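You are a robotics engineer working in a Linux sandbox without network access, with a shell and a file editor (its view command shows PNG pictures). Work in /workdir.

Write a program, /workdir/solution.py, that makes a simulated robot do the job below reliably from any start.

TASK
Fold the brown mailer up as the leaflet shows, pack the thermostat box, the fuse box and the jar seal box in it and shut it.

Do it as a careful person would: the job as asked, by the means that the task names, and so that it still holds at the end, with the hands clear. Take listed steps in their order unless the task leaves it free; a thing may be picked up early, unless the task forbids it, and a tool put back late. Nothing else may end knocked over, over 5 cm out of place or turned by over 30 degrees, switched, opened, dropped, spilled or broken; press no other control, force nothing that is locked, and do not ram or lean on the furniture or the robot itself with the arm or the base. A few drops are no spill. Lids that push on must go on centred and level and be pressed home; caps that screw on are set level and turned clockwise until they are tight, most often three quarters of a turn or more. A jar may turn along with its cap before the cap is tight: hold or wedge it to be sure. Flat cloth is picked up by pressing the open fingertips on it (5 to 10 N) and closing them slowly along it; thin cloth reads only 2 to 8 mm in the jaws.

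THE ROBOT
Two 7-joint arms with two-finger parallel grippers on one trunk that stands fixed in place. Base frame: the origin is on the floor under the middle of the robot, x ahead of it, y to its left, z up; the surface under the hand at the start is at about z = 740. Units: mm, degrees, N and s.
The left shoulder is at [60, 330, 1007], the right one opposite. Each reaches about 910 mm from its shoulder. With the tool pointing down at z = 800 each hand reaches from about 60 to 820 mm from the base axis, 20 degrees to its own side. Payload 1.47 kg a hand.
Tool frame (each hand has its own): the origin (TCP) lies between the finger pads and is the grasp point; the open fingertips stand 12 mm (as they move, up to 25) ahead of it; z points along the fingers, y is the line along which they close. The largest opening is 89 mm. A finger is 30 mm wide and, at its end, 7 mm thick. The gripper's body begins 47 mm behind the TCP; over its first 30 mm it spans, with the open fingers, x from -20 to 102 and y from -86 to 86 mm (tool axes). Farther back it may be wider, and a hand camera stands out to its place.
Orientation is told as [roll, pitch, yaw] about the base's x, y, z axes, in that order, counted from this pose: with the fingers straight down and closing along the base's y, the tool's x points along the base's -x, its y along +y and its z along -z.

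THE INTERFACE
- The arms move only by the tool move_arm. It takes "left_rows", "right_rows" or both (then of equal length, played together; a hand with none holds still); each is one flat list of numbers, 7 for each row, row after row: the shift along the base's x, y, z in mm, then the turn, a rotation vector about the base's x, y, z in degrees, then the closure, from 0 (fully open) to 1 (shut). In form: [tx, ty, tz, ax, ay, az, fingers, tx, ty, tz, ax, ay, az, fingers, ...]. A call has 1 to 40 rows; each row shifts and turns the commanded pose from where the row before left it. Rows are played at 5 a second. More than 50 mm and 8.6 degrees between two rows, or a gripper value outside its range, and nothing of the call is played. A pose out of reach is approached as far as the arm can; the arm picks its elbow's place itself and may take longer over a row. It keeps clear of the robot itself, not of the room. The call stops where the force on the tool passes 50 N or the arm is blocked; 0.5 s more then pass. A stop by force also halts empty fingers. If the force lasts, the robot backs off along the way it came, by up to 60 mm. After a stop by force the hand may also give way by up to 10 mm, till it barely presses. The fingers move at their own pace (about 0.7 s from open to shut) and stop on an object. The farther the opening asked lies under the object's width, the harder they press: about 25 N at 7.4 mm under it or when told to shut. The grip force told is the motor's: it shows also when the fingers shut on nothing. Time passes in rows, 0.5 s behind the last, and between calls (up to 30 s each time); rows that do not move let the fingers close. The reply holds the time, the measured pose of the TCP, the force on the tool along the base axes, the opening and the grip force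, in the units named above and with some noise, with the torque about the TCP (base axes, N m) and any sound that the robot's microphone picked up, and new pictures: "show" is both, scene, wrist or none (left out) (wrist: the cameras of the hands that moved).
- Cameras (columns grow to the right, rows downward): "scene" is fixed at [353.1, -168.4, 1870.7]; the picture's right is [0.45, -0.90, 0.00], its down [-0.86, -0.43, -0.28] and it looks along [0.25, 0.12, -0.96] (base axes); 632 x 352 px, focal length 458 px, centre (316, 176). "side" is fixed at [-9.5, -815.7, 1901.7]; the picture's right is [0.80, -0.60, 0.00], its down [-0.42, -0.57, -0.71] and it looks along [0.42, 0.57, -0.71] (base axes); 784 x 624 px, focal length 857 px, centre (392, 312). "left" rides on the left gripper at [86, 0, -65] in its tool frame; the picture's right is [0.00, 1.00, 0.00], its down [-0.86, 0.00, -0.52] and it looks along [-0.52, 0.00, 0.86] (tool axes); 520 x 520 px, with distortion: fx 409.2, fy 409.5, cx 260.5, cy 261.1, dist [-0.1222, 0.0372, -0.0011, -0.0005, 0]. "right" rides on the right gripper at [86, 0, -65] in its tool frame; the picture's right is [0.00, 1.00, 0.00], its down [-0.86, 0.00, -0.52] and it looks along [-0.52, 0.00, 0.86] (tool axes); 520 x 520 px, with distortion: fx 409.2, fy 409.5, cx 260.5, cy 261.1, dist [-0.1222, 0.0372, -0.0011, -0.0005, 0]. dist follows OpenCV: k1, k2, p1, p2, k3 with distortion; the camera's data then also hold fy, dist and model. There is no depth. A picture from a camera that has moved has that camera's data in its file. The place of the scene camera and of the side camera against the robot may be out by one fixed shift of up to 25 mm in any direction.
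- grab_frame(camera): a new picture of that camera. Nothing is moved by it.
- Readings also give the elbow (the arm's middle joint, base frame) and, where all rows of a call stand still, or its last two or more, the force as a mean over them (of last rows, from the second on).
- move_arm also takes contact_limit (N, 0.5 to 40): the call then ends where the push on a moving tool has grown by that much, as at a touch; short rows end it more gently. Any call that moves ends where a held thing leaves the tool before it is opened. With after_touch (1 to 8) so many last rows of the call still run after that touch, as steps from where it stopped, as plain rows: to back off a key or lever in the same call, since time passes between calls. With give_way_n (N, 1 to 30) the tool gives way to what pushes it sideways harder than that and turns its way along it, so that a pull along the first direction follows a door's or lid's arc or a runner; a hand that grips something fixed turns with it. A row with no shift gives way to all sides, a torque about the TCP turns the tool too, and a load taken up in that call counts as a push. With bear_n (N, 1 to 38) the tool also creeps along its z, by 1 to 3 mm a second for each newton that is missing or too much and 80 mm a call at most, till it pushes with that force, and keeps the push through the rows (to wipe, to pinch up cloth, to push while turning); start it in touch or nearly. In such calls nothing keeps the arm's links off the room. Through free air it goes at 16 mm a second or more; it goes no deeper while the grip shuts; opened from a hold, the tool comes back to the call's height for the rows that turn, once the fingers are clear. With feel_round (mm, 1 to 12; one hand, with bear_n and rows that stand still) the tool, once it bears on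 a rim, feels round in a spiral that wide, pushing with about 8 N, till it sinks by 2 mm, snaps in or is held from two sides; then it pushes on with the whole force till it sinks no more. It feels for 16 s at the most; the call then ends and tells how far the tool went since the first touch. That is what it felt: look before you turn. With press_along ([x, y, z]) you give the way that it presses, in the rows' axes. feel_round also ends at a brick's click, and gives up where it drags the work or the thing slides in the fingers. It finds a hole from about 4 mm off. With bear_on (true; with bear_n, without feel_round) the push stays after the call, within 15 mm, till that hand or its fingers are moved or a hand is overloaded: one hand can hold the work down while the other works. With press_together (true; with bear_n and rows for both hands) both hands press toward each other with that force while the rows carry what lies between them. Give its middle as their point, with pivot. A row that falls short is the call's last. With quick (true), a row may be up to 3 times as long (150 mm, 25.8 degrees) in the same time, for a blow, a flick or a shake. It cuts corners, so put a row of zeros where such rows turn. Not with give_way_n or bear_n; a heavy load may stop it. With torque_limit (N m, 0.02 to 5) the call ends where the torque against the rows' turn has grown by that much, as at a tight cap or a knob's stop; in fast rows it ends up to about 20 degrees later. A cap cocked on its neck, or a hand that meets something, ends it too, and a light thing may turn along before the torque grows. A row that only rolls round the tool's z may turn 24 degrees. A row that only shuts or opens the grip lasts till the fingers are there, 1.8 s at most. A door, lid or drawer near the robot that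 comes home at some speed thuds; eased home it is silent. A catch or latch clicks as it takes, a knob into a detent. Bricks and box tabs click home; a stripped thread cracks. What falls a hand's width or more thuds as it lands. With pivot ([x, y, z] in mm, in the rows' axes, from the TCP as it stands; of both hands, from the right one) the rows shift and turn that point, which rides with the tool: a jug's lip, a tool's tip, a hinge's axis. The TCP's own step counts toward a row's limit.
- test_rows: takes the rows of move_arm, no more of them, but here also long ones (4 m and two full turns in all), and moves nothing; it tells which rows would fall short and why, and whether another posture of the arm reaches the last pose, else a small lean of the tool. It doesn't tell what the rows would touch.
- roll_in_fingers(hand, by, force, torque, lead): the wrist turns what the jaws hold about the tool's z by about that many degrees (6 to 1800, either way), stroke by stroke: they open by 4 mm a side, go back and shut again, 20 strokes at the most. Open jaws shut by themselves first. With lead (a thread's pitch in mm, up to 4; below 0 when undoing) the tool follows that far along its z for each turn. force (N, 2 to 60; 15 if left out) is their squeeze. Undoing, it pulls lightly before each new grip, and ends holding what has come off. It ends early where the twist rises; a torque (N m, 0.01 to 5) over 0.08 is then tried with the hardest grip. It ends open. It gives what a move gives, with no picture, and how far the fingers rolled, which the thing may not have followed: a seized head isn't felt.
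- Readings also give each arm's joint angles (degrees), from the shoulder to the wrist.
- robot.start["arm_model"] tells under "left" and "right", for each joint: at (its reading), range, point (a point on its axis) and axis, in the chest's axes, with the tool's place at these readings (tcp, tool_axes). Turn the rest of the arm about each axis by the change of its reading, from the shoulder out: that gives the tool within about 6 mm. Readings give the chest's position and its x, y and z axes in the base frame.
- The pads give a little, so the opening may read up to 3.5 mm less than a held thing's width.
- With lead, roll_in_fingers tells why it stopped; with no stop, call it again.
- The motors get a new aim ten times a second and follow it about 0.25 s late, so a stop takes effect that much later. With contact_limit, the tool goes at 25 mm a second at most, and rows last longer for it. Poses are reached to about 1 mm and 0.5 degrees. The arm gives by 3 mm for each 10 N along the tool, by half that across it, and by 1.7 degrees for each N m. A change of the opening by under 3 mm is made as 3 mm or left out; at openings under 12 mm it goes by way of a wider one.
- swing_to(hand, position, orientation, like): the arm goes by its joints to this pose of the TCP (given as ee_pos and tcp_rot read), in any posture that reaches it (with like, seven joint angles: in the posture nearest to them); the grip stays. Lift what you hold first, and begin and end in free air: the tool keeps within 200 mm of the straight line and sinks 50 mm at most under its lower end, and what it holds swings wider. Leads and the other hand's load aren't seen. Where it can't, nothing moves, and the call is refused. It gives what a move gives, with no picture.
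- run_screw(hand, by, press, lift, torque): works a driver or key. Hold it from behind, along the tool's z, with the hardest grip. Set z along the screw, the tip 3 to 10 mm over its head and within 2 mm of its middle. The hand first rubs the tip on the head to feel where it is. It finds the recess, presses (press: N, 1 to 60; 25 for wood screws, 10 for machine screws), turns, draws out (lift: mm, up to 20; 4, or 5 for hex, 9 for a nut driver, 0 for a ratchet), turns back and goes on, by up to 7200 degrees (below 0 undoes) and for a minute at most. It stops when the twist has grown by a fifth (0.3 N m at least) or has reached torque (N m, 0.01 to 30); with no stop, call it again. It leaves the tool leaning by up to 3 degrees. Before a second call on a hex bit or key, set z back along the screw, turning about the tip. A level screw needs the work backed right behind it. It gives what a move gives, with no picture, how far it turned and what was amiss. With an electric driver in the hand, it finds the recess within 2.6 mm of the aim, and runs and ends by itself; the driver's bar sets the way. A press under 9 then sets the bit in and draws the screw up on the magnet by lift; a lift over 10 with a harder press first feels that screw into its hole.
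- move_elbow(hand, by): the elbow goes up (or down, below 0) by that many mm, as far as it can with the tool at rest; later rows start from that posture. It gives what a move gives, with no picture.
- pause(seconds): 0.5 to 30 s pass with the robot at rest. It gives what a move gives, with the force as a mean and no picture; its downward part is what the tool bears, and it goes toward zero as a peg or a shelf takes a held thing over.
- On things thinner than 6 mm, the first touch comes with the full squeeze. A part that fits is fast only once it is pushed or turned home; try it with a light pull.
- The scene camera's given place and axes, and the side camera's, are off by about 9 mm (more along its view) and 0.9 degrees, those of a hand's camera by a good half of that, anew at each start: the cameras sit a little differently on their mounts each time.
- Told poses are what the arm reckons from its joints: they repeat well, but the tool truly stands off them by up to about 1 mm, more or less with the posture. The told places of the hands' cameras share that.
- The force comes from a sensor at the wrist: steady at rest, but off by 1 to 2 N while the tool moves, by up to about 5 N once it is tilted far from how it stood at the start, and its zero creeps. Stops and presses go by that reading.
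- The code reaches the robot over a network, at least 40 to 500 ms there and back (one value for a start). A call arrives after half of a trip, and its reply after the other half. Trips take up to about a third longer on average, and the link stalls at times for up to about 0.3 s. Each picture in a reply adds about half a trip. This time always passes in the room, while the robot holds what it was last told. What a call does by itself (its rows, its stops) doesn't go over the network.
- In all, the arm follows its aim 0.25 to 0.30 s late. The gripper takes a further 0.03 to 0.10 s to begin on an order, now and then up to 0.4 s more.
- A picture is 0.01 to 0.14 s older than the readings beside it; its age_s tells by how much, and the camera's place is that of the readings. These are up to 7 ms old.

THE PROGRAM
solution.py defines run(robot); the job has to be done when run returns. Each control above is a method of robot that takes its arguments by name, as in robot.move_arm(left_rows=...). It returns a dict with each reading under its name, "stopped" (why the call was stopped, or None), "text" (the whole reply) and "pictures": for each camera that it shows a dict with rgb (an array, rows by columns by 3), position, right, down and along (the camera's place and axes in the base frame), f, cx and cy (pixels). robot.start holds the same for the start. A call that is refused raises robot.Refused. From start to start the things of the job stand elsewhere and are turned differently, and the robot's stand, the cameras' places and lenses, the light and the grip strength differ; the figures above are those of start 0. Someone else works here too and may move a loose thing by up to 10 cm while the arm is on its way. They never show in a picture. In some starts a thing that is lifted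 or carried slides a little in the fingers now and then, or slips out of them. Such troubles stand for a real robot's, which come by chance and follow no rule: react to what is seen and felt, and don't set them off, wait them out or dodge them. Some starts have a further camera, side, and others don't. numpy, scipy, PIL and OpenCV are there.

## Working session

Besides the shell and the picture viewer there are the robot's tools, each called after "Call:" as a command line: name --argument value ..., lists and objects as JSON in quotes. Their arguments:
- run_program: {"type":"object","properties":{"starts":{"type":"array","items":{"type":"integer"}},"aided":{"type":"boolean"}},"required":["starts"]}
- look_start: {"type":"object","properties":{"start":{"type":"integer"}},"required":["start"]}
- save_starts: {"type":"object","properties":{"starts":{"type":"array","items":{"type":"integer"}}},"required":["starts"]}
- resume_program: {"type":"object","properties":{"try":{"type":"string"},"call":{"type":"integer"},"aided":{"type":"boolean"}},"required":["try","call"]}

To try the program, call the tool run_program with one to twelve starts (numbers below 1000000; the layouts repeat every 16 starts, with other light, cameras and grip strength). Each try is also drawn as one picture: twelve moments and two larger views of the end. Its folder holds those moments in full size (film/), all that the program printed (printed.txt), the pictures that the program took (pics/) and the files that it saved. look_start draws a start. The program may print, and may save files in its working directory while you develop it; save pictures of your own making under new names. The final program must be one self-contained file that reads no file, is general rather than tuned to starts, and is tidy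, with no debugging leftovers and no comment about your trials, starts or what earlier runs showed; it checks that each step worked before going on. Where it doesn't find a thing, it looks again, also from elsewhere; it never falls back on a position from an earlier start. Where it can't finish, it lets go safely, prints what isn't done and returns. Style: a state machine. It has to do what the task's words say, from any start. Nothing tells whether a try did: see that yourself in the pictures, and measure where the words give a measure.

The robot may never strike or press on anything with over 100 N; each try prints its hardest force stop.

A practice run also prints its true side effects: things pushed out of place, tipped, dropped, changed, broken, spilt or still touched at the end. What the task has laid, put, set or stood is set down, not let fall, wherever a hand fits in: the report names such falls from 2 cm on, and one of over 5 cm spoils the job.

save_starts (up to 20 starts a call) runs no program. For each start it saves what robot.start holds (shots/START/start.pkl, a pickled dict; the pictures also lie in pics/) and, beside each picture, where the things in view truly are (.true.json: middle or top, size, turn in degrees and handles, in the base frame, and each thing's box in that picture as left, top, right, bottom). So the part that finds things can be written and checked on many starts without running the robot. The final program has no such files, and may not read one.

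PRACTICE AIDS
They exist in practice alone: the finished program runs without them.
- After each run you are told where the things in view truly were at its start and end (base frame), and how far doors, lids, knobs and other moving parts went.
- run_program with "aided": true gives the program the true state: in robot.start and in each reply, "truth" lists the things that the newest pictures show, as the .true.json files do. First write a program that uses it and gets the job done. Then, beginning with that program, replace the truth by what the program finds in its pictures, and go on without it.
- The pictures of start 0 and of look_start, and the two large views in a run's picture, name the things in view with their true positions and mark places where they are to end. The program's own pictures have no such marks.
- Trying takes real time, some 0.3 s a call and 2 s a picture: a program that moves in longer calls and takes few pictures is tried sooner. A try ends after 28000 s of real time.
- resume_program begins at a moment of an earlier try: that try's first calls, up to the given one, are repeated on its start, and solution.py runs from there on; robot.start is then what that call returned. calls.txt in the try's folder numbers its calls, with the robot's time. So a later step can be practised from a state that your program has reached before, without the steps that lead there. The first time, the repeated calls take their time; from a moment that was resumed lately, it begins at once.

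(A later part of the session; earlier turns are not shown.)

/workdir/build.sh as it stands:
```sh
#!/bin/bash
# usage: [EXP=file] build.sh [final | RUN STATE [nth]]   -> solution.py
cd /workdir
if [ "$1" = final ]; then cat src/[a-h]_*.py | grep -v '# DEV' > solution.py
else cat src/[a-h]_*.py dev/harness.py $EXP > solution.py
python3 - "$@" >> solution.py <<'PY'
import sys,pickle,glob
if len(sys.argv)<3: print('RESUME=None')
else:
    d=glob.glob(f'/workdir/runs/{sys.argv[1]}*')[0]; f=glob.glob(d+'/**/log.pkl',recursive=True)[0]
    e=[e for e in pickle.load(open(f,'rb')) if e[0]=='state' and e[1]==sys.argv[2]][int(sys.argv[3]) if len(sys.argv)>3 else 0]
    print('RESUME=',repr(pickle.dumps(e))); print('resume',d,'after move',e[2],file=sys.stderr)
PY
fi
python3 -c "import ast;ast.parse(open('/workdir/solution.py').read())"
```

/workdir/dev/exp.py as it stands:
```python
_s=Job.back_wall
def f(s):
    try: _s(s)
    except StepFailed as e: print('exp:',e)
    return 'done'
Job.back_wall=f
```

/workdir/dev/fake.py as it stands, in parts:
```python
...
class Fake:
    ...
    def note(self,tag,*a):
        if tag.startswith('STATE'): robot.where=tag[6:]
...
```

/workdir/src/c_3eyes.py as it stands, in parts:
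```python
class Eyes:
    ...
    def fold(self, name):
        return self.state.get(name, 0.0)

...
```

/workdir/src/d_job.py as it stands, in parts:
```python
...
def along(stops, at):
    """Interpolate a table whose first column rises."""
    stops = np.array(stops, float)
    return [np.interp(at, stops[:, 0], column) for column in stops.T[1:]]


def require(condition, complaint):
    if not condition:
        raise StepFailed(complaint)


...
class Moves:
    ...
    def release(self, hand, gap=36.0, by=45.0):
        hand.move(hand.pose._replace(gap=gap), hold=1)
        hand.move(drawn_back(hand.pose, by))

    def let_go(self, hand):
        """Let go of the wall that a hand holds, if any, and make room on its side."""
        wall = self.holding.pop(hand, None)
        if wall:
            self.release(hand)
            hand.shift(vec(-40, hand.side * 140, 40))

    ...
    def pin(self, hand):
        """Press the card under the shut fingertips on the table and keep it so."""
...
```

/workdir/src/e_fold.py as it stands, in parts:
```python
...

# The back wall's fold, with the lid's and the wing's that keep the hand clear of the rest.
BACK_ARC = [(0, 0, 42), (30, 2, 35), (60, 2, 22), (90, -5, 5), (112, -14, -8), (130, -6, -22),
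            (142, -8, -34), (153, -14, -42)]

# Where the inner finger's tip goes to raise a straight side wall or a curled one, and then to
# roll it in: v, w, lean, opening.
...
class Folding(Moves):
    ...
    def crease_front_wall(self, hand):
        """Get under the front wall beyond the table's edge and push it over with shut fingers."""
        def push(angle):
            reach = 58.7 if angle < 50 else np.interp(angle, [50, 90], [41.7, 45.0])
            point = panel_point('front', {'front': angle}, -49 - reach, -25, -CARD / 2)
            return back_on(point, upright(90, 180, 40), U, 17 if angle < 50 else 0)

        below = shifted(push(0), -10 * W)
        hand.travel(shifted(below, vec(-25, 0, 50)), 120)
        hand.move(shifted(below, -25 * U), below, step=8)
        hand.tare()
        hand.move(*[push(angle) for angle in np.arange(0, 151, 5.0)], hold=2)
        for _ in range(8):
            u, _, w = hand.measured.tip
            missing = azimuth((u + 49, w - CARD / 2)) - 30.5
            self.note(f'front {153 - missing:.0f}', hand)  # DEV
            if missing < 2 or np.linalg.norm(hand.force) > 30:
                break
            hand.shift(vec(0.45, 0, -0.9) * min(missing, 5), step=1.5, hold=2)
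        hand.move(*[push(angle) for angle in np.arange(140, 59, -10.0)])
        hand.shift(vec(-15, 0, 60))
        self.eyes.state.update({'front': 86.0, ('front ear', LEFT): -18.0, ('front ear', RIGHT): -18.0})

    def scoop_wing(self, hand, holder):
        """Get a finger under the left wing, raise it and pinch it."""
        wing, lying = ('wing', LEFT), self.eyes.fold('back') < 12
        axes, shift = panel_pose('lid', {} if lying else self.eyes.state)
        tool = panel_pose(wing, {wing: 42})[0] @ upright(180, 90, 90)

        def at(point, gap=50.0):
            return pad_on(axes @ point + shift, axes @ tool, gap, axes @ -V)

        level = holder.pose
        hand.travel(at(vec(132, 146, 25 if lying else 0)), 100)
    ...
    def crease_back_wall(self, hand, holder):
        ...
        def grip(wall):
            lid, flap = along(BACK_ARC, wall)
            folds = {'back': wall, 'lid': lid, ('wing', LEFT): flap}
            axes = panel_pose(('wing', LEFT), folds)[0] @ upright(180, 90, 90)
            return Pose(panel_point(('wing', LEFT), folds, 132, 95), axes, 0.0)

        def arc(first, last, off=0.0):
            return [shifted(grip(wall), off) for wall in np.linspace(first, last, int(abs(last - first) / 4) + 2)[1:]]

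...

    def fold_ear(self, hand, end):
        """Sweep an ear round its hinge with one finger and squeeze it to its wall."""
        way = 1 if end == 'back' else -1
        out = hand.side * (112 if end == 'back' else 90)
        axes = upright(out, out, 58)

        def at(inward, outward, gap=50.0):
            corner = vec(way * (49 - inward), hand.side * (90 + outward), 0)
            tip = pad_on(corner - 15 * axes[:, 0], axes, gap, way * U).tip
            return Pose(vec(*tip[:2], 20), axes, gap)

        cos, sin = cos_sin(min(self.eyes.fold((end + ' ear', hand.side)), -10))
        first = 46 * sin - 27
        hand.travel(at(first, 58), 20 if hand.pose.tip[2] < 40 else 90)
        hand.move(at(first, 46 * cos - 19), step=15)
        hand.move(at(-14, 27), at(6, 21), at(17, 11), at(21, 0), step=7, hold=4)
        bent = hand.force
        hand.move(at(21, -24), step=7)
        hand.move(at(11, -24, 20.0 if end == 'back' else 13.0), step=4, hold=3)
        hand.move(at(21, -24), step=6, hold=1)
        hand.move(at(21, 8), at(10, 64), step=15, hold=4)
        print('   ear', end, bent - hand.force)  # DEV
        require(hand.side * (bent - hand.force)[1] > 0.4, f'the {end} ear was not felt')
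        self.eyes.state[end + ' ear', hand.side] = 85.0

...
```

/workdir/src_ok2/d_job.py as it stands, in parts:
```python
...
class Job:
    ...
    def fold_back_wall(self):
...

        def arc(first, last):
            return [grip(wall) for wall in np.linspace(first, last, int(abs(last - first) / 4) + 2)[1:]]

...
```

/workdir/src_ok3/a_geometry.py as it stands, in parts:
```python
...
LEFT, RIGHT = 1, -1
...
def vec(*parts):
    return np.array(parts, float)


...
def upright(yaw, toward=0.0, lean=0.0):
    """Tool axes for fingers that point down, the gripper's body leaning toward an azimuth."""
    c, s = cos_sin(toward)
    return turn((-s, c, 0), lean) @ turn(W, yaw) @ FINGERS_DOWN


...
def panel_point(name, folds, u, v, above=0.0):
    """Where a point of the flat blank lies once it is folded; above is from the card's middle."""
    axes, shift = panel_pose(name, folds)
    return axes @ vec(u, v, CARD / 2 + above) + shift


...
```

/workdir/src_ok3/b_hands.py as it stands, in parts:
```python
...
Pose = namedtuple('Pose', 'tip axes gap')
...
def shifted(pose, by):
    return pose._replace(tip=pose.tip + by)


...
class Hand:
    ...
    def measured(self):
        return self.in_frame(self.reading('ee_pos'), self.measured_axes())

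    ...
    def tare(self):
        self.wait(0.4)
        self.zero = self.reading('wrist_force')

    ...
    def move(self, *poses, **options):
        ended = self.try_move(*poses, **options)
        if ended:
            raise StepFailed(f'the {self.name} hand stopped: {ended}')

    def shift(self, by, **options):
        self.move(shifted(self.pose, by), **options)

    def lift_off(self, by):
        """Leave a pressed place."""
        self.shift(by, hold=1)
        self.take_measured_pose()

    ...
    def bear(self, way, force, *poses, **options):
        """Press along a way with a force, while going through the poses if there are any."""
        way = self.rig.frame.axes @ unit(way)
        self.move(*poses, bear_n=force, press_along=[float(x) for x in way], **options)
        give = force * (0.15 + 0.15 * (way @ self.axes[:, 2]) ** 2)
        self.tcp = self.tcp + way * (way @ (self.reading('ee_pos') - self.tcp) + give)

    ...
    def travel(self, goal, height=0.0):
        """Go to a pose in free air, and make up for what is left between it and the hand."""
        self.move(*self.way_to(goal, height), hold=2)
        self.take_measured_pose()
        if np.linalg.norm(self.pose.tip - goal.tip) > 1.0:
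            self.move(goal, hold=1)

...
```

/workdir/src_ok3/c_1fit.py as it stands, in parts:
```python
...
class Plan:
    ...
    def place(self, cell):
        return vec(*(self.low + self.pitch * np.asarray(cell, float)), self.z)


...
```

```bash
cd /workdir && python3 - <<'E'
s=open('src/e_fold.py').read()
a=s.index("        hand.tare()\n        self.scoop_wing"); b=s.index("    def fold_ear")
s=s[:a]+'''        hand.tare()
        self.scoop_wing(hand, holder)
        # The lid will come over the front wall, so the holder changes to the far side wall.
        self.let_go(holder)
        holder.travel(Pose(vec(0, -200, 28), upright(-90, -90, 38), 66.0), 70)
        self.pin(holder)
        self.note('pinned', hand, True)  # DEV
        hand.move(*arc(self.eyes.fold('back'), 108), hold=1)
        self.note('108', hand, True)  # DEV
        require(hand.opening > 1.2, 'the wing has slipped out of the fingers')
        hand.move(*arc(112, 152, vec(-4, 0, -6)), hold=2)
        for _ in range(10):
            self.note('back', hand, True)  # DEV
            if hand.measured.tip[2] < 34 or np.linalg.norm(hand.force) > 35:
                break
            hand.shift(vec(-2, 0, -4), step=1.5, hold=2)
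        self.note('back pressed', hand, True)  # DEV
        hand.move(*arc(152, 100), hold=1)
        self.release(hand, 50.0, 70.0)
        holder.lift_off(90 * W)
        self.eyes.state.update({'back': 88.0, 'lid': -7.0, ('wing', LEFT): -6.0, ('back ear', LEFT): -30.0})

'''+s[b:]
open('src/e_fold.py','w').write(s)
E
cat > dev/show2.sh <<'E'
#!/bin/bash
grep -v SWING runs/$1/full.txt | tr '\n' '\r' | sed 's/\r      true/ ||/g' | tr '\r' '\n' | sed 's/\.0\b//g' | cut -c1-${2:-190}
E
chmod +x dev/show2.sh; EXP=dev/exp.py ./build.sh 071_start6 back_wall
```

```text
resume /workdir/runs/071_start6 after move 67
```

Call:
resume_program --try "071_start6" --call 67 --aided true

```text
start 6: the program ran to its end; ended at 239 s after 54 calls; force stops 0; side effects: none; picture: runs/073_start6/film.png
truly, at the start (base frame, mm): brown mailer middle [574.0, 190.0, 741.0], turned -65.0 degrees; thermostat box middle [534.0, -219.0, 758.0], turned 122.0 degrees; brown mailer inside top [577.0, 191.0, 743.0], turned -65.0 degrees; fuse box middle [602.0, -176.0, 758.0], turned 122.0 degrees; jar seal box middle [670.0, -134.0, 758.0], turned 122.0 degrees; brown mailer left front ear middle [458.0, 258.0, 741.0], turned to -0.0 degrees (shut 90.0, open 0.0); brown mailer front wall middle [503.0, 157.0, 741.0], turned to 0.0 degrees (shut 90.0, open 0.0); spares order board middle [606.0, -174.0, 745.0], turned 122.0 degrees; brown mailer left outer wall middle [522.0, 301.0, 741.0], turned to -0.0 degrees (shut 90.0, open 0.0); brown mailer left wall top middle [509.0, 330.0, 741.0], turned to -0.0 degrees (shut 90.0, open 0.0); brown mailer left inner wall middle [495.0, 359.0, 741.0], turned to -0.0 degrees (shut 90.0, open 0.0); brown mailer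 left back ear middle [596.0, 323.0, 741.0], turned to 0.0 degrees (shut 90.0, open 0.0); brown mailer right front ear middle [551.0, 57.0, 741.0], turned to -0.0 degrees (shut 90.0, open 0.0); brown mailer back wall middle [645.0, 223.0, 741.0], turned to -0.0 degrees (shut 90.0, open 0.0); brown mailer right outer wall middle [626.0, 79.0, 741.0], turned to -0.0 degrees (shut 90.0, open 0.0); brown mailer right inner wall middle [653.0, 21.0, 741.0], turned to -0.0 degrees (shut 90.0, open 0.0)
truly, at the end (base frame, mm): brown mailer middle [566.0, 218.0, 741.0], turned -60.0 degrees; thermostat box middle [534.0, -219.0, 758.0], turned 122.0 degrees; brown mailer inside top [570.0, 220.0, 743.0], turned -60.0 degrees; fuse box middle [602.0, -176.0, 758.0], turned 122.0 degrees; jar seal box middle [670.0, -134.0, 758.0], turned 122.0 degrees; brown mailer left lid wing middle [555.0, 330.0, 847.0], turned to -16.8 degrees (shut 90.0, open 0.0); brown mailer tuck flap middle [600.0, 238.0, 919.0], turned to -0.0 degrees (shut 90.0, open 0.0); brown mailer right lid wing middle [653.0, 150.0, 846.0], turned to 0.7 degrees (shut 90.0, open 0.0); brown mailer right front ear middle [570.0, 92.0, 767.0], turned to -14.3 degrees (shut 90.0, open 0.0); brown mailer left back ear middle [564.0, 340.0, 771.0], turned to -41.5 degrees (shut 90.0, open 0.0); brown mailer left inner wall middle [472.0, 379.0, 742.0], turned to 0.0 degrees (shut 90.0, open 0.0); brown mailer left wall top middle [488.0, 352.0, 742.0], turned to -0.0 degrees (shut 90.0, open 0.0); brown mailer lid middle [601.0, 239.0, 847.0], turned to -5.3 degrees (shut 90.0, open 0.0); brown mailer left front ear middle [458.0, 283.0, 767.0], turned to -14.3 degrees (shut 90.0, open 0.0); brown mailer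 left outer wall middle [504.0, 324.0, 742.0], turned to 0.1 degrees (shut 90.0, open 0.0); brown mailer right inner wall middle [661.0, 58.0, 743.0], turned to -0.1 degrees (shut 90.0, open 0.0)
truly, parts that move: brown mailer left front ear turns from 90 (shut) to 0 (open) degrees: -0 at the start, -14.3 to -0 on the way, -14.3 at the end; brown mailer front wall turns from 90 (shut) to 0 (open) degrees: 0 at the start, 0 to 95.2 on the way, 75.9 at the end; brown mailer left outer wall turns from 90 (shut) to 0 (open) degrees: -0 at the start, -0 to 1.4 on the way, 0.1 at the end; brown mailer left wall top turns from 90 (shut) to 0 (open) degrees: -0 at the start, -0 to -0 on the way, -0 at the end; brown mailer left inner wall turns from 90 (shut) to 0 (open) degrees: -0 at the start, -0 to -0 on the way, 0 at the end; brown mailer left back ear turns from 90 (shut) to 0 (open) degrees: 0 at the start, -78.8 to 0.2 on the way, -41.5 at the end; brown mailer right front ear turns from 90 (shut) to 0 (open) degrees: -0 at the start, -14.3 to -0 on the way, -14.3 at the end; brown mailer back wall turns from 90 (shut) to 0 (open) degrees: -0 at the start, -0 to 147.3 on the way, 96.9 at the end
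The mailer is folded, packed and shut.
```

```bash
cd /workdir && dev/show2.sh 073_start6
```

```text
STATE back_wall t=142 #67 
    see p1 sl [556.6 205.8  19.9] err [ 1.6 -0.2 -0.1] 0.96 
pinch t=167 #78 l [131.1  89.7  11.4] F [-0.9 -2.9  0. ] gap 2.9 
pin t=192 #90 r [   0.4 -200.3    8.9] F [-1.8  0.4 23.2] gap 66.4 
pinned t=192 #90 l [132.4  92.4  12.1] F [1.2 1.6 0.3] gap 2.9  || ([553, 211, 746], 21) RO=2 eRF=-14 wL=40
108 t=198 #92 l [31.5 96.2 87.5] F [1.8 3.1 8.7] gap 3.2  || ([543, 209, 744], 24) B=87 LID=9 RO=-3 eRF=-14 wL=-9
back t=202 #94 l [-19.1  90.1  54.2] F [-2.3  1.4 13.6] gap 2.9  || ([551, 212, 741], 21) eLB=-7 eLF=-14 eRB=-7 wL=-41
back t=204 #96 l [-21.5  90.3  51. ] F [-3.1  2.8 17.2] gap 2.9  || ([551, 212, 741], 21) LID=-3 eLB=-17 eLF=-14 eRB=-17 wL=-41
back t=206 #98 l [-22.9  89.9  48.4] F [-3.8  3.2 19.2] gap 3.2  || ([551, 212, 741], 21) B=147 LID=-6 eLB=-24 eLF=-14 wL=-41
back t=208 #100 l [-24.6  89.7  46.1] F [-3.9  3.5 22.3] gap 3.2  || ([551, 212, 741], 21) F=83 LID=-8 eLB=-32 eLF=-14 wL=-41
back t=210 #102 l [-26.3  89.8  42.8] F [-4.3  3.7 23.4] gap 3.2  || ([551, 212, 741], 21) F=83 LID=-11 eLB=-45 eLF=-14 wL=-41
back t=212 #104 l [-29.   89.8  36.6] F [-3.   2.5 17.7] gap 3.2  || ([551, 212, 741], 21) F=80 LID=-18 eLB=-68 eLF=-14 wL=-41
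back t=214 #106 l [-29.8  89.3  34.4] F [-2.2  3.  21.3] gap 3.2  || ([551, 212, 741], 21) F=78 LID=-19 eLB=-76 eLF=-14 wL=-41
back t=216 #108 l [-30.1  89.4  33.4] F [-1.5  3.1 28.4] gap 3.2  || ([551, 212, 741], 21) F=76 LID=-20 eLB=-79 eLF=-14 wL=-41
back pressed t=216 #109 l [-30.1  89.4  33.4] F [-1.5  3.1 28.4] gap 3.2  || ([551, 212, 741], 21) F=76 LID=-20 eLB=-79 eLF=-14 wL=-41
    see p14 slr [566.3 217.9  30.1] err [ 0.3 -0.1  0.1] 0.83 B=96 wL=-15
The mailer is folded, packed and shut.
```

View /workdir/runs/073_start6/film.png

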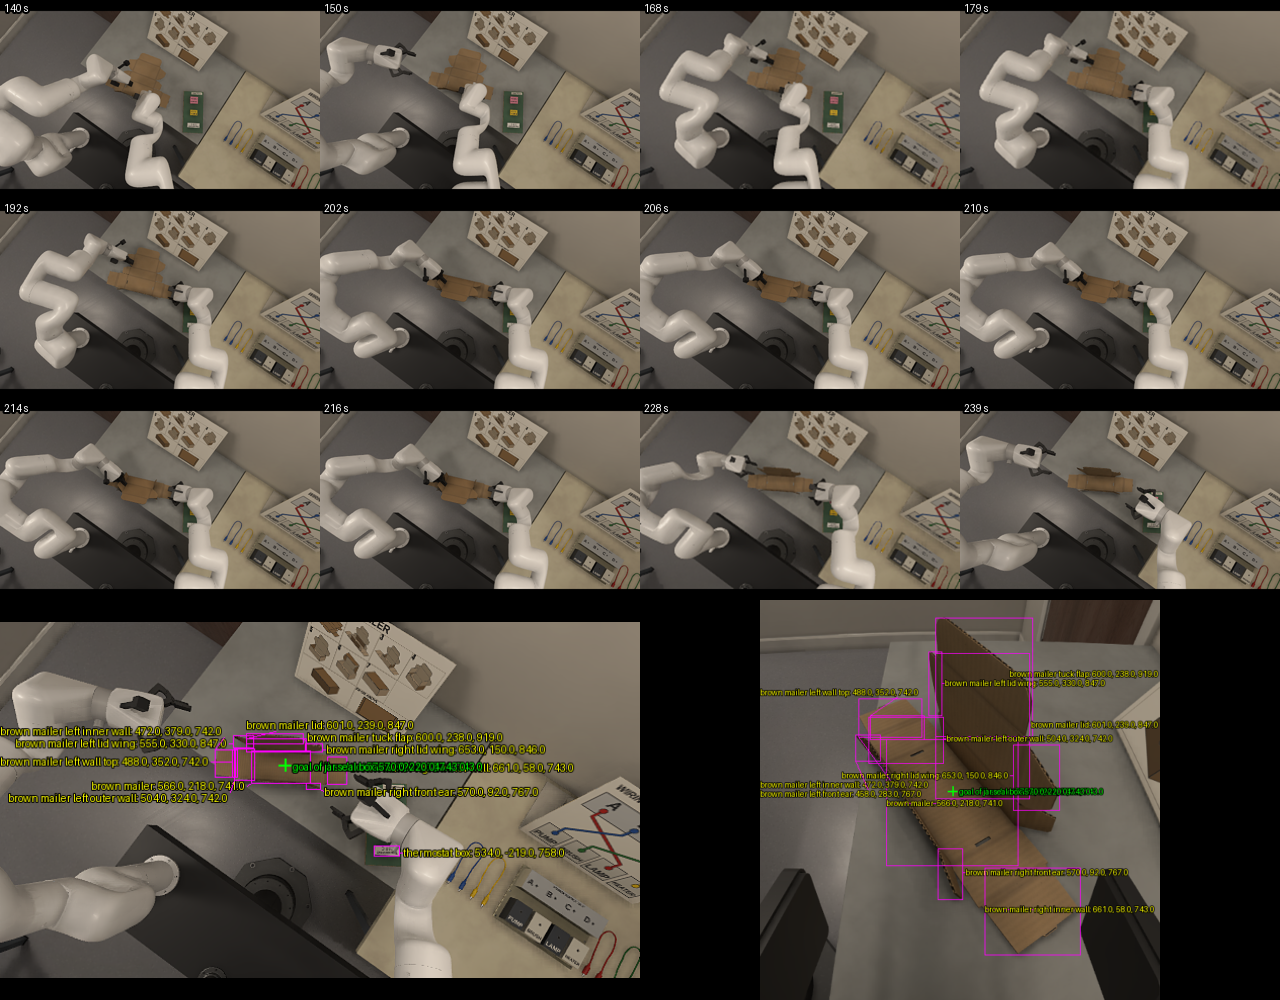

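```bash
cd /workdir && python3 - <<'E'
def sub(f,a,b):
    s=open(f).read(); assert a in s,(f,a); open(f,'w').write(s.replace(a,b))
sub('src/e_fold.py','''        hand.move(*arc(152, 100), hold=1)
        self.release(hand, 50.0, 70.0)
''','''        self.note('   pin', holder)  # DEV
        hand.move(*arc(152, 120), hold=1)
        self.note('120', hand, True)  # DEV
        self.note('   pin', holder)  # DEV
        hand.move(*arc(120, 90), hold=1)
        self.note('90', hand, True)  # DEV
        self.note('   pin', holder)  # DEV
        self.release(hand, 40.0, 70.0)
        self.note('released', holder, True)  # DEV
''')
sub('src/e_fold.py',"self.note('back', hand, True)  # DEV","self.note('back', hand)  # DEV")
E
EXP=dev/exp.py ./build.sh 071_start5 back_wall
```

```text
resume /workdir/runs/071_start5 after move 77
```

Call:
resume_program --try "071_start5" --call 77 --aided true

```text
start 5: the program ran to its end; ended at 260 s after 49 calls; force stops 0; side effects: none; picture: runs/074_start5/film.png
truly, at the start (base frame, mm): brown mailer middle [600.0, 157.0, 741.0], turned -92.0 degrees; thermostat box middle [747.0, -275.0, 758.0], turned -133.0 degrees; brown mailer inside top [604.0, 157.0, 743.0], turned -92.0 degrees; fuse box middle [688.0, -221.0, 758.0], turned -133.0 degrees; jar seal box middle [629.0, -167.0, 758.0], turned -133.0 degrees; brown mailer front wall middle [523.0, 160.0, 741.0], turned to 0.0 degrees (shut 90.0, open 0.0); spares order board middle [684.0, -218.0, 745.0], turned -133.0 degrees; brown mailer right front ear middle [519.0, 49.0, 741.0], turned to -0.0 degrees (shut 90.0, open 0.0); brown mailer left front ear middle [528.0, 271.0, 741.0], turned to -0.0 degrees (shut 90.0, open 0.0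); brown mailer right inner wall middle [593.0, -30.0, 741.0], turned to -0.0 degrees (shut 90.0, open 0.0); brown mailer right outer wall middle [595.0, 34.0, 741.0], turned to -0.0 degrees (shut 90.0, open 0.0); brown mailer right wall top middle [594.0, 2.0, 741.0], turned to -0.0 degrees (shut 90.0, open 0.0); brown mailer left outer wall middle [605.0, 279.0, 741.0], turned to -0.0 degrees (shut 90.0, open 0.0); brown mailer left wall top middle [607.0, 311.0, 741.0], turned to -0.0 degrees (shut 90.0, open 0.0); brown mailer back wall middle [679.0, 154.0, 741.0], turned to -0.0 degrees (shut 90.0, open 0.0); brown mailer right back ear middle [672.0, 42.0, 741.0], turned to 0.0 degrees (shut 90.0, open 0.0)
truly, at the end (base frame, mm): brown mailer middle [567.0, 215.0, 741.0], turned -60.0 degrees; thermostat box middle [747.0, -275.0, 758.0], turned -133.0 degrees; brown mailer inside top [570.0, 217.0, 743.0], turned -60.0 degrees; fuse box middle [688.0, -221.0, 758.0], turned -133.0 degrees; jar seal box middle [629.0, -167.0, 758.0], turned -133.0 degrees; brown mailer left lid wing middle [566.0, 333.0, 846.0], turned to -13.9 degrees (shut 90.0, open 0.0); brown mailer tuck flap middle [619.0, 245.0, 919.0], turned to -0.0 degrees (shut 90.0, open 0.0); brown mailer right lid wing middle [665.0, 153.0, 847.0], turned to 0.8 degrees (shut 90.0, open 0.0); brown mailer right front ear middle [570.0, 89.0, 767.0], turned to -14.8 degrees (shut 90.0, open 0.0); brown mailer left back ear middle [567.0, 339.0, 769.0], turned to -37.8 degrees (shut 90.0, open 0.0); brown mailer left inner wall middle [474.0, 377.0, 742.0], turned to -0.0 degrees (shut 90.0, open 0.0); brown mailer left wall top middle [489.0, 349.0, 742.0], turned to -0.0 degrees (shut 90.0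, open 0.0); brown mailer lid middle [613.0, 242.0, 847.0], turned to -4.7 degrees (shut 90.0, open 0.0); brown mailer left front ear middle [459.0, 281.0, 767.0], turned to -14.8 degrees (shut 90.0, open 0.0); brown mailer left outer wall middle [506.0, 321.0, 742.0], turned to 0.1 degrees (shut 90.0, open 0.0); brown mailer right inner wall middle [660.0, 54.0, 742.0], turned to -0.0 degrees (shut 90.0, open 0.0)
truly, parts that move: brown mailer front wall turns from 90 (shut) to 0 (open) degrees: 0 at the start, 0 to 148.9 on the way, 77.6 at the end; brown mailer right front ear turns from 90 (shut) to 0 (open) degrees: -0 at the start, -34.7 to -0 on the way, -14.8 at the end; brown mailer left front ear turns from 90 (shut) to 0 (open) degrees: -0 at the start, -34.7 to -0 on the way, -14.8 at the end; brown mailer right inner wall turns from 90 (shut) to 0 (open) degrees: -0 at the start, -0.1 to 0.4 on the way, -0 at the end; brown mailer right outer wall turns from 90 (shut) to 0 (open) degrees: -0 at the start, -1.8 to 6.6 on the way, 0 at the end; brown mailer right wall top turns from 90 (shut) to 0 (open) degrees: -0 at the start, -0.3 to 1 on the way, 0.1 at the end; brown mailer left outer wall turns from 90 (shut) to 0 (open) degrees: -0 at the start, -0 to 0.7 on the way, 0.1 at the end; brown mailer left wall top turns from 90 (shut) to 0 (open) degrees: -0 at the start, -0 to -0 on the way, -0 at the end
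The mailer is folded, packed and shut.
```

```bash
cd /workdir && dev/show2.sh 074_start5
```

```text
STATE back_wall t=165 #77 
    see p1 sl [560.3 205.3  20.5] err [-0.7 -0.7  0.5] 0.97 
pinch t=190 #88 l [130.3  89.5  10.6] F [-2.1 -2.6  0.1] gap 3.2 
pin t=214 #100 r [   2.4 -201.    10. ] F [-1.   0.2 21.6] gap 64.8 
pinned t=214 #100 l [132.2  93.2  11.2] F [1.9 1.9 0.3] gap 3.2  || ([562, 212, 746], 22) RO=2 eRB=2 eRF=-15 wL=39
108 t=221 #102 l [29.6 97.1 82.7] F [1.5 3.4 4.1] gap 3.2  || ([548, 208, 743], 26) B=89 LID=6 eRF=-15 wL=-11
back t=225 #104 l [-19.3  90.4  52.2] F [-1.5  1.  13.7] gap 3.2 
back t=227 #105 l [-21.6  90.5  49.2] F [-3.3  2.2 17.2] gap 3.2 
back t=229 #106 l [-23.4  90.3  46.7] F [-3.4  2.9 19.7] gap 2.9 
back t=231 #107 l [-24.8  90.2  44.2] F [-3.4  3.8 23.5] gap 3.2 
back t=232 #108 l [-26.6  90.1  41.1] F [-3.2  2.7 23.2] gap 3.2 
back t=234 #109 l [-29.1  90.   35.1] F [-2.1  1.3 18.2] gap 3.2 
back t=236 #110 l [-30.1  89.8  32.8] F [-0.8  1.9 21.6] gap 3.2 
back pressed t=236 #110 l [-30.1  89.8  32.8] F [-0.8  1.9 21.6] gap 3.2  || ([553, 210, 741], 23) B=162 LID=-20 eLB=-76 eLF=-15 wL=-42
   pin t=236 #111 r [   2.  -201.1    9.9] F [-1.3  0.3 22.3] gap 64.8 
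120 t=239 #112 l [14.7 95.9 77.1] F [-0.2 -0.   0.2] gap 2.9  || ([565, 219, 743], 30) LID=-3 eLB=-38 eLF=-15 eRF=-15 wL=-23
   pin t=239 #113 r [   2.  -201.1    9.9] F [-2.2 -0.  23. ] gap 64.8 
90 t=242 #114 l [49.1 96.6 86.7] F [0.4 0.7 3.3] gap 2.9  || ([568, 217, 746], 29) B=90 LID=-5 RO=2 eLB=-38 eRF=-15 wL=-4
   pin t=242 #115 r [   2.  -201.1    9.9] F [-2.2 -0.  23. ] gap 64.8 
released t=246 #117 r [   2.1 -201.1    9.9] F [-1.9  0.1 22.9] gap 64.8  || ([567, 215, 741], 30) eLB=-38 eLF=-15 eRB=-38 eRF=-15 wL=-14
    see p9 slr [566.7 214.6  30.5] err [-0.3 -0.4  0.5] 0.85 B=89 wL=-14
The mailer is folded, packed and shut.
```

```bash
cd /workdir && sed -i 's/Pose(vec(0, -200, 28), upright(-90, -90, 38), 66.0)/Pose(vec(0, -178, 28), upright(-90, -90, 38), 66.0)/' src/e_fold.py && EXP=dev/exp.py ./build.sh 071_start5 back_wall
```

```text
resume /workdir/runs/071_start5 after move 77
```

Call:
resume_program --try "071_start5" --call 77 --aided true

```text
start 5: the program ran to its end; ended at 257 s after 46 calls; force stops 0; side effects: none; picture: runs/075_start5/film.png
truly, at the start (base frame, mm): brown mailer middle [600.0, 157.0, 741.0], turned -92.0 degrees; thermostat box middle [747.0, -275.0, 758.0], turned -133.0 degrees; brown mailer inside top [604.0, 157.0, 743.0], turned -92.0 degrees; fuse box middle [688.0, -221.0, 758.0], turned -133.0 degrees; jar seal box middle [629.0, -167.0, 758.0], turned -133.0 degrees; brown mailer front wall middle [523.0, 160.0, 741.0], turned to 0.0 degrees (shut 90.0, open 0.0); spares order board middle [684.0, -218.0, 745.0], turned -133.0 degrees; brown mailer right front ear middle [519.0, 49.0, 741.0], turned to -0.0 degrees (shut 90.0, open 0.0); brown mailer left front ear middle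 [528.0, 271.0, 741.0], turned to -0.0 degrees (shut 90.0, open 0.0); brown mailer right inner wall middle [593.0, -30.0, 741.0], turned to -0.0 degrees (shut 90.0, open 0.0); brown mailer right outer wall middle [595.0, 34.0, 741.0], turned to -0.0 degrees (shut 90.0, open 0.0); brown mailer right wall top middle [594.0, 2.0, 741.0], turned to -0.0 degrees (shut 90.0, open 0.0); brown mailer left outer wall middle [605.0, 279.0, 741.0], turned to -0.0 degrees (shut 90.0, open 0.0); brown mailer left wall top middle [607.0, 311.0, 741.0], turned to -0.0 degrees (shut 90.0, open 0.0); brown mailer back wall middle [679.0, 154.0, 741.0], turned to -0.0 degrees (shut 90.0, open 0.0); brown mailer right back ear middle [672.0, 42.0, 741.0], turned to 0.0 degrees (shut 90.0, open 0.0)
truly, at the end (base frame, mm): brown mailer middle [552.0, 208.0, 742.0], turned -66.0 degrees; thermostat box middle [747.0, -275.0, 758.0], turned -133.0 degrees; brown mailer inside top [555.0, 209.0, 743.0], turned -66.0 degrees; fuse box middle [688.0, -221.0, 758.0], turned -133.0 degrees; jar seal box middle [629.0, -167.0, 758.0], turned -133.0 degrees; brown mailer left lid wing middle [573.0, 330.0, 845.0], turned to -7.8 degrees (shut 90.0, open 0.0); brown mailer right lid wing middle [653.0, 140.0, 846.0], turned to 1.3 degrees (shut 90.0, open 0.0); brown mailer tuck flap middle [622.0, 239.0, 918.0], turned to -0.0 degrees (shut 90.0, open 0.0); brown mailer right front ear middle [544.0, 83.0, 768.0], turned to -14.8 degrees (shut 90.0, open 0.0); brown mailer left back ear middle [557.0, 332.0, 768.0], turned to -3.5 degrees (shut 90.0, open 0.0); brown mailer left inner wall middle [477.0, 378.0, 742.0], turned to -0.0 degrees (shut 90.0, open 0.0); brown mailer right inner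 wall middle [627.0, 37.0, 742.0], turned to 0.2 degrees (shut 90.0, open 0.0); brown mailer left wall top middle [489.0, 349.0, 742.0], turned to -0.0 degrees (shut 90.0, open 0.0); brown mailer left front ear middle [455.0, 286.0, 768.0], turned to -14.8 degrees (shut 90.0, open 0.0); brown mailer right wall top middle [614.0, 66.0, 742.0], turned to -0.1 degrees (shut 90.0, open 0.0); brown mailer lid middle [612.0, 234.0, 846.0], turned to 1.3 degrees (shut 90.0, open 0.0)
truly, parts that move: brown mailer front wall turns from 90 (shut) to 0 (open) degrees: 0 at the start, 0 to 95 on the way, 83.7 at the end; brown mailer right front ear turns from 90 (shut) to 0 (open) degrees: -0 at the start, -14.8 to -0 on the way, -14.8 at the end; brown mailer left front ear turns from 90 (shut) to 0 (open) degrees: -0 at the start, -14.8 to -0 on the way, -14.8 at the end; brown mailer right inner wall turns from 90 (shut) to 0 (open) degrees: -0 at the start, -0 to 4.3 on the way, 0.2 at the end; brown mailer right outer wall turns from 90 (shut) to 0 (open) degrees: -0 at the start, -5.8 to 7.7 on the way, -0.1 at the end; brown mailer right wall top turns from 90 (shut) to 0 (open) degrees: -0 at the start, -0.2 to 3 on the way, -0.1 at the end; brown mailer left outer wall turns from 90 (shut) to 0 (open) degrees: -0 at the start, -0 to 1.4 on the way, 0.1 at the end; brown mailer left wall top turns from 90 (shut) to 0 (open) degrees: -0 at the start, -0 to -0 on the way, -0 at the end
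exp: the back wall has sprung back
The mailer is folded, packed and shut.
```

```bash
cd /workdir && dev/show2.sh 075_start5
```

```text
STATE back_wall t=165 #77 
    see p1 sl [560.3 205.4  20.5] err [-0.7 -0.6  0.5] 0.96 
pinch t=190 #88 l [130.2  89.4  10.6] F [-2.8 -2.1  0.3] gap 3.2 
pin t=216 #99 r [  -1.8 -177.7   11.6] F [-2.2  0.3 23.2] gap 68.4 
pinned t=216 #99 l [131.3  92.3  11.5] F [0.4 0.6 0.1] gap 3.2  || ([563, 211, 745], 21) eRF=-15 wL=39
108 t=223 #101 l [29.6 96.2 82.2] F [2.9 0.6 0.2] gap 3.2  || ([550, 207, 743], 24) LID=2 eRF=-15 wL=-8
back t=227 #103 l [-15.7  92.8  51.7] F [ 2.   1.  14.2] gap 4.7 
back t=229 #104 l [-16.5  92.2  51. ] F [ 2.9  2.  20.5] gap 4.7 
back t=230 #105 l [-17.8  92.2  49.6] F [ 3.   1.5 26.5] gap 4.7 
back t=232 #106 l [-19.5  91.7  47.8] F [ 1.6  2.5 31.5] gap 4.7 
back t=234 #107 l [-20.6  91.7  46.1] F [ 0.9  4.4 37.3] gap 4.7 
back pressed t=234 #107 l [-20.6  91.7  46.1] F [ 0.9  4.4 37.3] gap 4.7  || ([550, 207, 741], 24) eLB=-21 eLF=-15 eRB=-18 eRF=-15 wL=-38
   pin t=234 #108 r [  -3.1 -177.1   11.5] F [-1.9  0.8 21.4] gap 67.7 
120 t=237 #109 l [14.  94.7 76.7] F [ 1.5 -2.9 -1.4] gap 3.2  || ([550, 207, 748], 24) RI=4 RO=-6 RT=2 eLF=-15 eRB=-5 eRF=-15 wL=-18
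   pin t=237 #110 r [  -2.9 -177.    11.5] F [-3.   0.8 22.5] gap 67.7 
90 t=240 #111 l [48.5 94.7 85.3] F [-1.3 -3.2 -1.5] gap 3.2  || ([552, 207, 752], 24) LID=5 RI=4 RO=-6 RT=3 eLB=-2 eRB=-5 eRF=-15
   pin t=240 #112 r [  -2.6 -177.2   11.7] F [-2.5  1.1 22. ] gap 67.7 
released t=244 #114 r [  -2.6 -177.3   11.7] F [-1.9  0.9 21.4] gap 67.7  || ([552, 208, 742], 24) eLB=-4 eRB=-5 eRF=-15 wL=-8
    see p9 slr [551.7 207.2  24.2] err [-0.3 -0.8  0.2] 0.86 B=79 eLB=-32/-4 wL=-8
exp: the back wall has sprung back
The mailer is folded, packed and shut.
```

```bash
cd /workdir && python3 - <<'E'
s=open('src/e_fold.py').read()
a=s.index("        hand.tare()\n        self.scoop_wing"); b=s.index("    def fold_ear")
s=s[:a]+'''        hand.tare()
        self.scoop_wing(hand, holder)
        hand.move(*arc(self.eyes.fold('back'), 100), hold=1)
        self.note('100', hand, True)  # DEV
        hand.move(*arc(100, 112), hold=1)
        self.note('112', hand, True)  # DEV
        hand.move(*arc(112, 128), hold=1)
        self.note('128', hand, True)  # DEV
        require(hand.opening > 1.2, 'the wing has slipped out of the fingers')
        # The lid is to come over the front wall: from here on the load keeps the blank in place.
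        hand.bear(-W, 12.0, hold=6, bear_on=True)
        self.note('borne', hand, True)  # DEV
        self.let_go(holder)
        holder.shift(-50 * U)
        self.note('alone', hand, True)  # DEV
        hand.move(*arc(132, 152, vec(-4, 0, -6)), hold=2)
        for _ in range(10):
            self.note('back', hand)  # DEV
            if hand.measured.tip[2] < 34 or np.linalg.norm(hand.force) > 35:
                break
            hand.shift(vec(-2, 0, -4), step=1.5, hold=2)
        self.note('back pressed', hand, True)  # DEV
        hand.move(*arc(152, 90), hold=1)
        self.release(hand, 40.0, 70.0)
        self.eyes.state.update({'back': 88.0, 'lid': -7.0, ('wing', LEFT): -6.0, ('back ear', LEFT): -30.0})

'''+s[b:]
s=s.replace("(90, -5, 5), (112, -14, -8), (130, -6, -22),\n            (142, -8, -34), (153, -14, -42)]","(90, -5, 5), (112, -16, -8), (128, -24, -20),\n            (142, -14, -34), (153, -14, -42)]")
open('src/e_fold.py','w').write(s)
E
grep -n -A1 "^BACK_ARC" src/e_fold.py; EXP=dev/exp.py ./build.sh 071_start5 back_wall
```

```text
8:BACK_ARC = [(0, 0, 42), (30, 2, 35), (60, 2, 22), (90, -5, 5), (112, -16, -8), (128, -24, -20),
9-            (142, -14, -34), (153, -14, -42)]resume /workdir/runs/071_start5 after move 77
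```

Call:
resume_program --try "071_start5" --call 77 --aided true

```text
start 5: the program ran to its end; ended at 240 s after 37 calls; force stops 0; side effects: none; picture: runs/076_start5/film.png
truly, at the start (base frame, mm): brown mailer middle [600.0, 157.0, 741.0], turned -92.0 degrees; thermostat box middle [747.0, -275.0, 758.0], turned -133.0 degrees; brown mailer inside top [604.0, 157.0, 743.0], turned -92.0 degrees; fuse box middle [688.0, -221.0, 758.0], turned -133.0 degrees; jar seal box middle [629.0, -167.0, 758.0], turned -133.0 degrees; brown mailer front wall middle [523.0, 160.0, 741.0], turned to 0.0 degrees (shut 90.0, open 0.0); spares order board middle [684.0, -218.0, 745.0], turned -133.0 degrees; brown mailer right front ear middle [519.0, 49.0, 741.0], turned to -0.0 degrees (shut 90.0, open 0.0); brown mailer left front ear middle [528.0, 271.0, 741.0], turned to -0.0 degrees (shut 90.0, open 0.0); brown mailer right inner wall middle [593.0, -30.0, 741.0], turned to -0.0 degrees (shut 90.0, open 0.0); brown mailer right outer wall middle [595.0, 34.0, 741.0], turned to -0.0 degrees (shut 90.0, open 0.0); brown mailer right wall top middle [594.0, 2.0, 741.0], turned to -0.0 degrees (shut 90.0, open 0.0); brown mailer left outer wall middle [605.0, 279.0, 741.0], turned to -0.0 degrees (shut 90.0, open 0.0); brown mailer left wall top middle [607.0, 311.0, 741.0], turned to -0.0 degrees (shut 90.0, open 0.0); brown mailer back wall middle [679.0, 154.0, 741.0], turned to -0.0 degrees (shut 90.0, open 0.0); brown mailer right back ear middle [672.0, 42.0, 741.0], turned to 0.0 degrees (shut 90.0, open 0.0)
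truly, at the end (base frame, mm): brown mailer middle [557.0, 209.0, 741.0], turned -68.0 degrees; thermostat box middle [747.0, -275.0, 758.0], turned -133.0 degrees; brown mailer inside top [560.0, 210.0, 743.0], turned -68.0 degrees; fuse box middle [688.0, -221.0, 758.0], turned -133.0 degrees; jar seal box middle [629.0, -167.0, 758.0], turned -133.0 degrees; brown mailer left lid wing middle [576.0, 328.0, 846.0], turned to -5.5 degrees (shut 90.0, open 0.0); brown mailer right lid wing middle [651.0, 136.0, 846.0], turned to 1.3 degrees (shut 90.0, open 0.0); brown mailer tuck flap middle [622.0, 236.0, 918.0], turned to -1.3 degrees (shut 90.0, open 0.0); brown mailer left inner wall middle [487.0, 382.0, 742.0], turned to 0.0 degrees (shut 90.0, open 0.0); brown mailer left back ear middle [566.0, 332.0, 769.0], turned to -10.1 degrees (shut 90.0, open 0.0); brown mailer right front ear middle [545.0, 85.0, 768.0], turned to -14.8 degrees (shut 90.0, open 0.0); brown mailer left wall top middle [498.0, 352.0, 742.0], turned to 0.1 degrees (shut 90.0, open 0.0); brown mailer left front ear middle [462.0, 290.0, 768.0], turned to -14.8 degrees (shut 90.0, open 0.0); brown mailer right inner wall middle [627.0, 36.0, 743.0], turned to 0.5 degrees (shut 90.0, open 0.0); brown mailer left outer wall middle [511.0, 322.0, 742.0], turned to 0.6 degrees (shut 90.0, open 0.0); brown mailer right wall top middle [615.0, 65.0, 742.0], turned to 0.8 degrees (shut 90.0, open 0.0)
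truly, parts that move: brown mailer front wall turns from 90 (shut) to 0 (open) degrees: 0 at the start, 0 to 95.4 on the way, 83.4 at the end; brown mailer right front ear turns from 90 (shut) to 0 (open) degrees: -0 at the start, -14.8 to -0 on the way, -14.8 at the end; brown mailer left front ear turns from 90 (shut) to 0 (open) degrees: -0 at the start, -14.8 to -0 on the way, -14.8 at the end; brown mailer right inner wall turns from 90 (shut) to 0 (open) degrees: -0 at the start, -0 to 0.5 on the way, 0.5 at the end; brown mailer right outer wall turns from 90 (shut) to 0 (open) degrees: -0 at the start, -0 to 7 on the way, 0.3 at the end; brown mailer right wall top turns from 90 (shut) to 0 (open) degrees: -0 at the start, -0 to 0.9 on the way, 0.8 at the end; brown mailer left outer wall turns from 90 (shut) to 0 (open) degrees: -0 at the start, -0 to 1.7 on the way, 0.6 at the end; brown mailer left wall top turns from 90 (shut) to 0 (open) degrees: -0 at the start, -0 to 0.1 on the way, 0.1 at the end
The mailer is folded, packed and shut.
```

```bash
cd /workdir && dev/show2.sh 076_start5
```

```text
STATE back_wall t=165 #77 
    see p1 sl [560.2 205.9  20.5] err [-0.8 -0.1  0.5] 0.96 
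pinch t=190 #88 l [131.4  89.3  11.5] F [-2.4 -2.2  0. ] gap 3.2 
100 t=196 #89 l [41.3 94.7 86. ] F [ 4.6 -2.3  1.7] gap 3.2  || ([553, 208, 744], 23) B=84 F=93 LID=5 eLF=-15 eRF=-15 wL=-2
112 t=198 #91 l [29.4 94.6 83.1] F [ 5.  -2.8  1.6] gap 3.6  || ([553, 208, 742], 23) B=96 F=91 eLF=-15 eRF=-15 wL=-9
128 t=200 #93 l [13.8 93.7 77.5] F [ 3.4 -2.4  8.1] gap 3.2  || ([553, 208, 741], 23) B=112 F=90 LID=-7 eLF=-15 eRF=-15 wL=-21
borne t=203 #95 l [13.3 93.7 75.7] F [ 2.7 -1.6  9.1] gap 3.2  || ([553, 208, 741], 23) B=113 F=90 LID=-8 eLF=-15 eRF=-15 wL=-21
alone t=210 #100 l [12.3 93.9 68.3] F [-1.2  0.8 12.5] gap 3.2  || ([554, 209, 741], 24) B=115 F=84 LID=-9 eLF=-15 eRF=-15 wL=-22
back t=213 #102 l [-11.2  92.1  46.1] F [ 5.8  0.8 23.4] gap 3.6 
back t=215 #103 l [-12.4  92.1  44.7] F [ 5.9  2.5 29.8] gap 3.6 
back t=216 #104 l [-12.8  91.8  43.6] F [ 4.9  4.2 37.5] gap 3.6 
back pressed t=216 #104 l [-12.8  91.8  43.6] F [ 4.9  4.2 37.5] gap 3.6  || ([555, 208, 741], 21) B=149 F=83 LID=-7 eLB=-33 eLF=-15 wL=-39
    see p9 slr [556.7 208.7  22.7] err [-0.3 -0.3  0.7] 0.83 B=86 eLB=-15/-10 wL=-8
The mailer is folded, packed and shut.
```

```bash
cd /workdir && python3 - <<'E'
s=open('src/e_fold.py').read()
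a=s.index("        hand.tare()\n        self.scoop_wing"); b=s.index("    def fold_ear")
s=s[:a]+'''        hand.tare()
        self.scoop_wing(hand, holder)
        hand.move(*arc(self.eyes.fold('back'), 124), hold=1)
        self.note('124', hand, True)  # DEV
        require(hand.opening > 1.2, 'the wing has slipped out of the fingers')
        # The lid is to come over the front wall. From here on the back wall props itself.
        self.let_go(holder)
        holder.shift(-50 * U)
        self.note('alone', hand, True)  # DEV
        hand.move(*arc(124, 152), hold=2)
        for _ in range(10):
            self.note('back', hand, True)  # DEV
            if hand.measured.tip[2] < 34 or np.linalg.norm(hand.force) > 35:
                break
            hand.shift(vec(-3, 0, -4), step=1.5, hold=2)
        self.note('back pressed', hand, True)  # DEV
        hand.move(*arc(152, 88), hold=1)
        self.note('88', hand, True)  # DEV
        self.release(hand, 40.0, 70.0)
        self.eyes.state.update({'back': 88.0, 'lid': -7.0, ('wing', LEFT): -6.0, ('back ear', LEFT): -30.0})

'''+s[b:]
a=s.index("# The back wall's fold"); b=s.index("# Where the inner finger's tip")
s=s[:a]+'''# The back wall's fold, with the lid's and the wing's that keep the hand clear of the rest, and how
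# far the hand leads: it has to draw the wall over, since a push along the lid slips in the fingers.
BACK_ARC = [(0, 0, 42, 0), (30, 2, 35, 0), (60, 2, 22, 5), (90, -5, 5, 10), (112, -17, -8, 10),
            (124, -25, -17, 10), (142, -12, -34, 15), (153, -14, -42, 16)]

'''+s[b:]
s=s.replace("lid, flap = along(BACK_ARC, wall)","lid, flap, lead = along(BACK_ARC, wall)")
s=s.replace("return Pose(panel_point(('wing', LEFT), folds, 132, 95), axes, 0.0)","return Pose(panel_point(('wing', LEFT), folds, 132, 95) - lead * U, axes, 0.0)")
s=s.replace('''        def arc(first, last, off=0.0):
            return [shifted(grip(wall), off) for wall''','''        def arc(first, last):
            return [grip(wall) for wall''')
open('src/e_fold.py','w').write(s)
E
EXP=dev/exp.py ./build.sh 071_start5 back_wall
```

```text
resume /workdir/runs/071_start5 after move 77
```

Call:
resume_program --try "071_start5" --call 77 --aided true

```text
start 5: the program ran to its end; ended at 245 s after 43 calls; force stops 0; side effects: none; picture: runs/077_start5/film.png
truly, at the start (base frame, mm): brown mailer middle [600.0, 157.0, 741.0], turned -92.0 degrees; thermostat box middle [747.0, -275.0, 758.0], turned -133.0 degrees; brown mailer inside top [604.0, 157.0, 743.0], turned -92.0 degrees; fuse box middle [688.0, -221.0, 758.0], turned -133.0 degrees; jar seal box middle [629.0, -167.0, 758.0], turned -133.0 degrees; brown mailer front wall middle [523.0, 160.0, 741.0], turned to 0.0 degrees (shut 90.0, open 0.0); spares order board middle [684.0, -218.0, 745.0], turned -133.0 degrees; brown mailer right front ear middle [519.0, 49.0, 741.0], turned to -0.0 degrees (shut 90.0, open 0.0); brown mailer left front ear middle [528.0, 271.0, 741.0], turned to -0.0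 degrees (shut 90.0, open 0.0); brown mailer right inner wall middle [593.0, -30.0, 741.0], turned to -0.0 degrees (shut 90.0, open 0.0); brown mailer right outer wall middle [595.0, 34.0, 741.0], turned to -0.0 degrees (shut 90.0, open 0.0); brown mailer right wall top middle [594.0, 2.0, 741.0], turned to -0.0 degrees (shut 90.0, open 0.0); brown mailer left outer wall middle [605.0, 279.0, 741.0], turned to -0.0 degrees (shut 90.0, open 0.0); brown mailer left wall top middle [607.0, 311.0, 741.0], turned to -0.0 degrees (shut 90.0, open 0.0); brown mailer back wall middle [679.0, 154.0, 741.0], turned to -0.0 degrees (shut 90.0, open 0.0); brown mailer right back ear middle [672.0, 42.0, 741.0], turned to 0.0 degrees (shut 90.0, open 0.0)
truly, at the end (base frame, mm): brown mailer middle [574.0, 197.0, 741.0], turned -46.0 degrees; thermostat box middle [747.0, -275.0, 758.0], turned -133.0 degrees; brown mailer inside top [576.0, 200.0, 743.0], turned -46.0 degrees; fuse box middle [688.0, -221.0, 758.0], turned -133.0 degrees; jar seal box middle [629.0, -167.0, 758.0], turned -133.0 degrees; brown mailer left lid wing middle [558.0, 325.0, 843.0], turned to -13.0 degrees (shut 90.0, open 0.0); brown mailer tuck flap middle [638.0, 260.0, 915.0], turned to -0.8 degrees (shut 90.0, open 0.0); brown mailer right front ear middle [609.0, 78.0, 768.0], turned to -14.8 degrees (shut 90.0, open 0.0); brown mailer left back ear middle [537.0, 317.0, 768.0], turned to -5.9 degrees (shut 90.0, open 0.0); brown mailer right lid wing middle [697.0, 174.0, 844.0], turned to 1.3 degrees (shut 90.0, open 0.0); brown mailer lid middle [626.0, 248.0, 844.0], turned to 0.2 degrees (shut 90.0, open 0.0); brown mailer left inner wall middle [444.0, 331.0, 741.0], turned to -0.0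 degrees (shut 90.0, open 0.0); brown mailer left wall top middle [466.0, 308.0, 742.0], turned to -0.0 degrees (shut 90.0, open 0.0); brown mailer left outer wall middle [488.0, 285.0, 742.0], turned to 0.0 degrees (shut 90.0, open 0.0); brown mailer front wall middle [536.0, 161.0, 770.0], turned to 83.2 degrees (shut 90.0, open 0.0); brown mailer right wall top middle [682.0, 86.0, 742.0], turned to 0.6 degrees (shut 90.0, open 0.0)
truly, parts that move: brown mailer front wall turns from 90 (shut) to 0 (open) degrees: 0 at the start, 0 to 98.7 on the way, 83.2 at the end; brown mailer right front ear turns from 90 (shut) to 0 (open) degrees: -0 at the start, -14.8 to -0 on the way, -14.8 at the end; brown mailer left front ear turns from 90 (shut) to 0 (open) degrees: -0 at the start, -14.8 to -0 on the way, -14.8 at the end; brown mailer right inner wall turns from 90 (shut) to 0 (open) degrees: -0 at the start, -0 to 0.3 on the way, 0.2 at the end; brown mailer right outer wall turns from 90 (shut) to 0 (open) degrees: -0 at the start, -0 to 7.5 on the way, 0.4 at the end; brown mailer right wall top turns from 90 (shut) to 0 (open) degrees: -0 at the start, -0 to 0.8 on the way, 0.6 at the end; brown mailer left outer wall turns from 90 (shut) to 0 (open) degrees: -0 at the start, -0 to 1.5 on the way, 0 at the end; brown mailer left wall top turns from 90 (shut) to 0 (open) degrees: -0 at the start, -0 to -0 on the way, -0 at the end
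exp: the back wall has sprung back
The mailer is folded, packed and shut.
```

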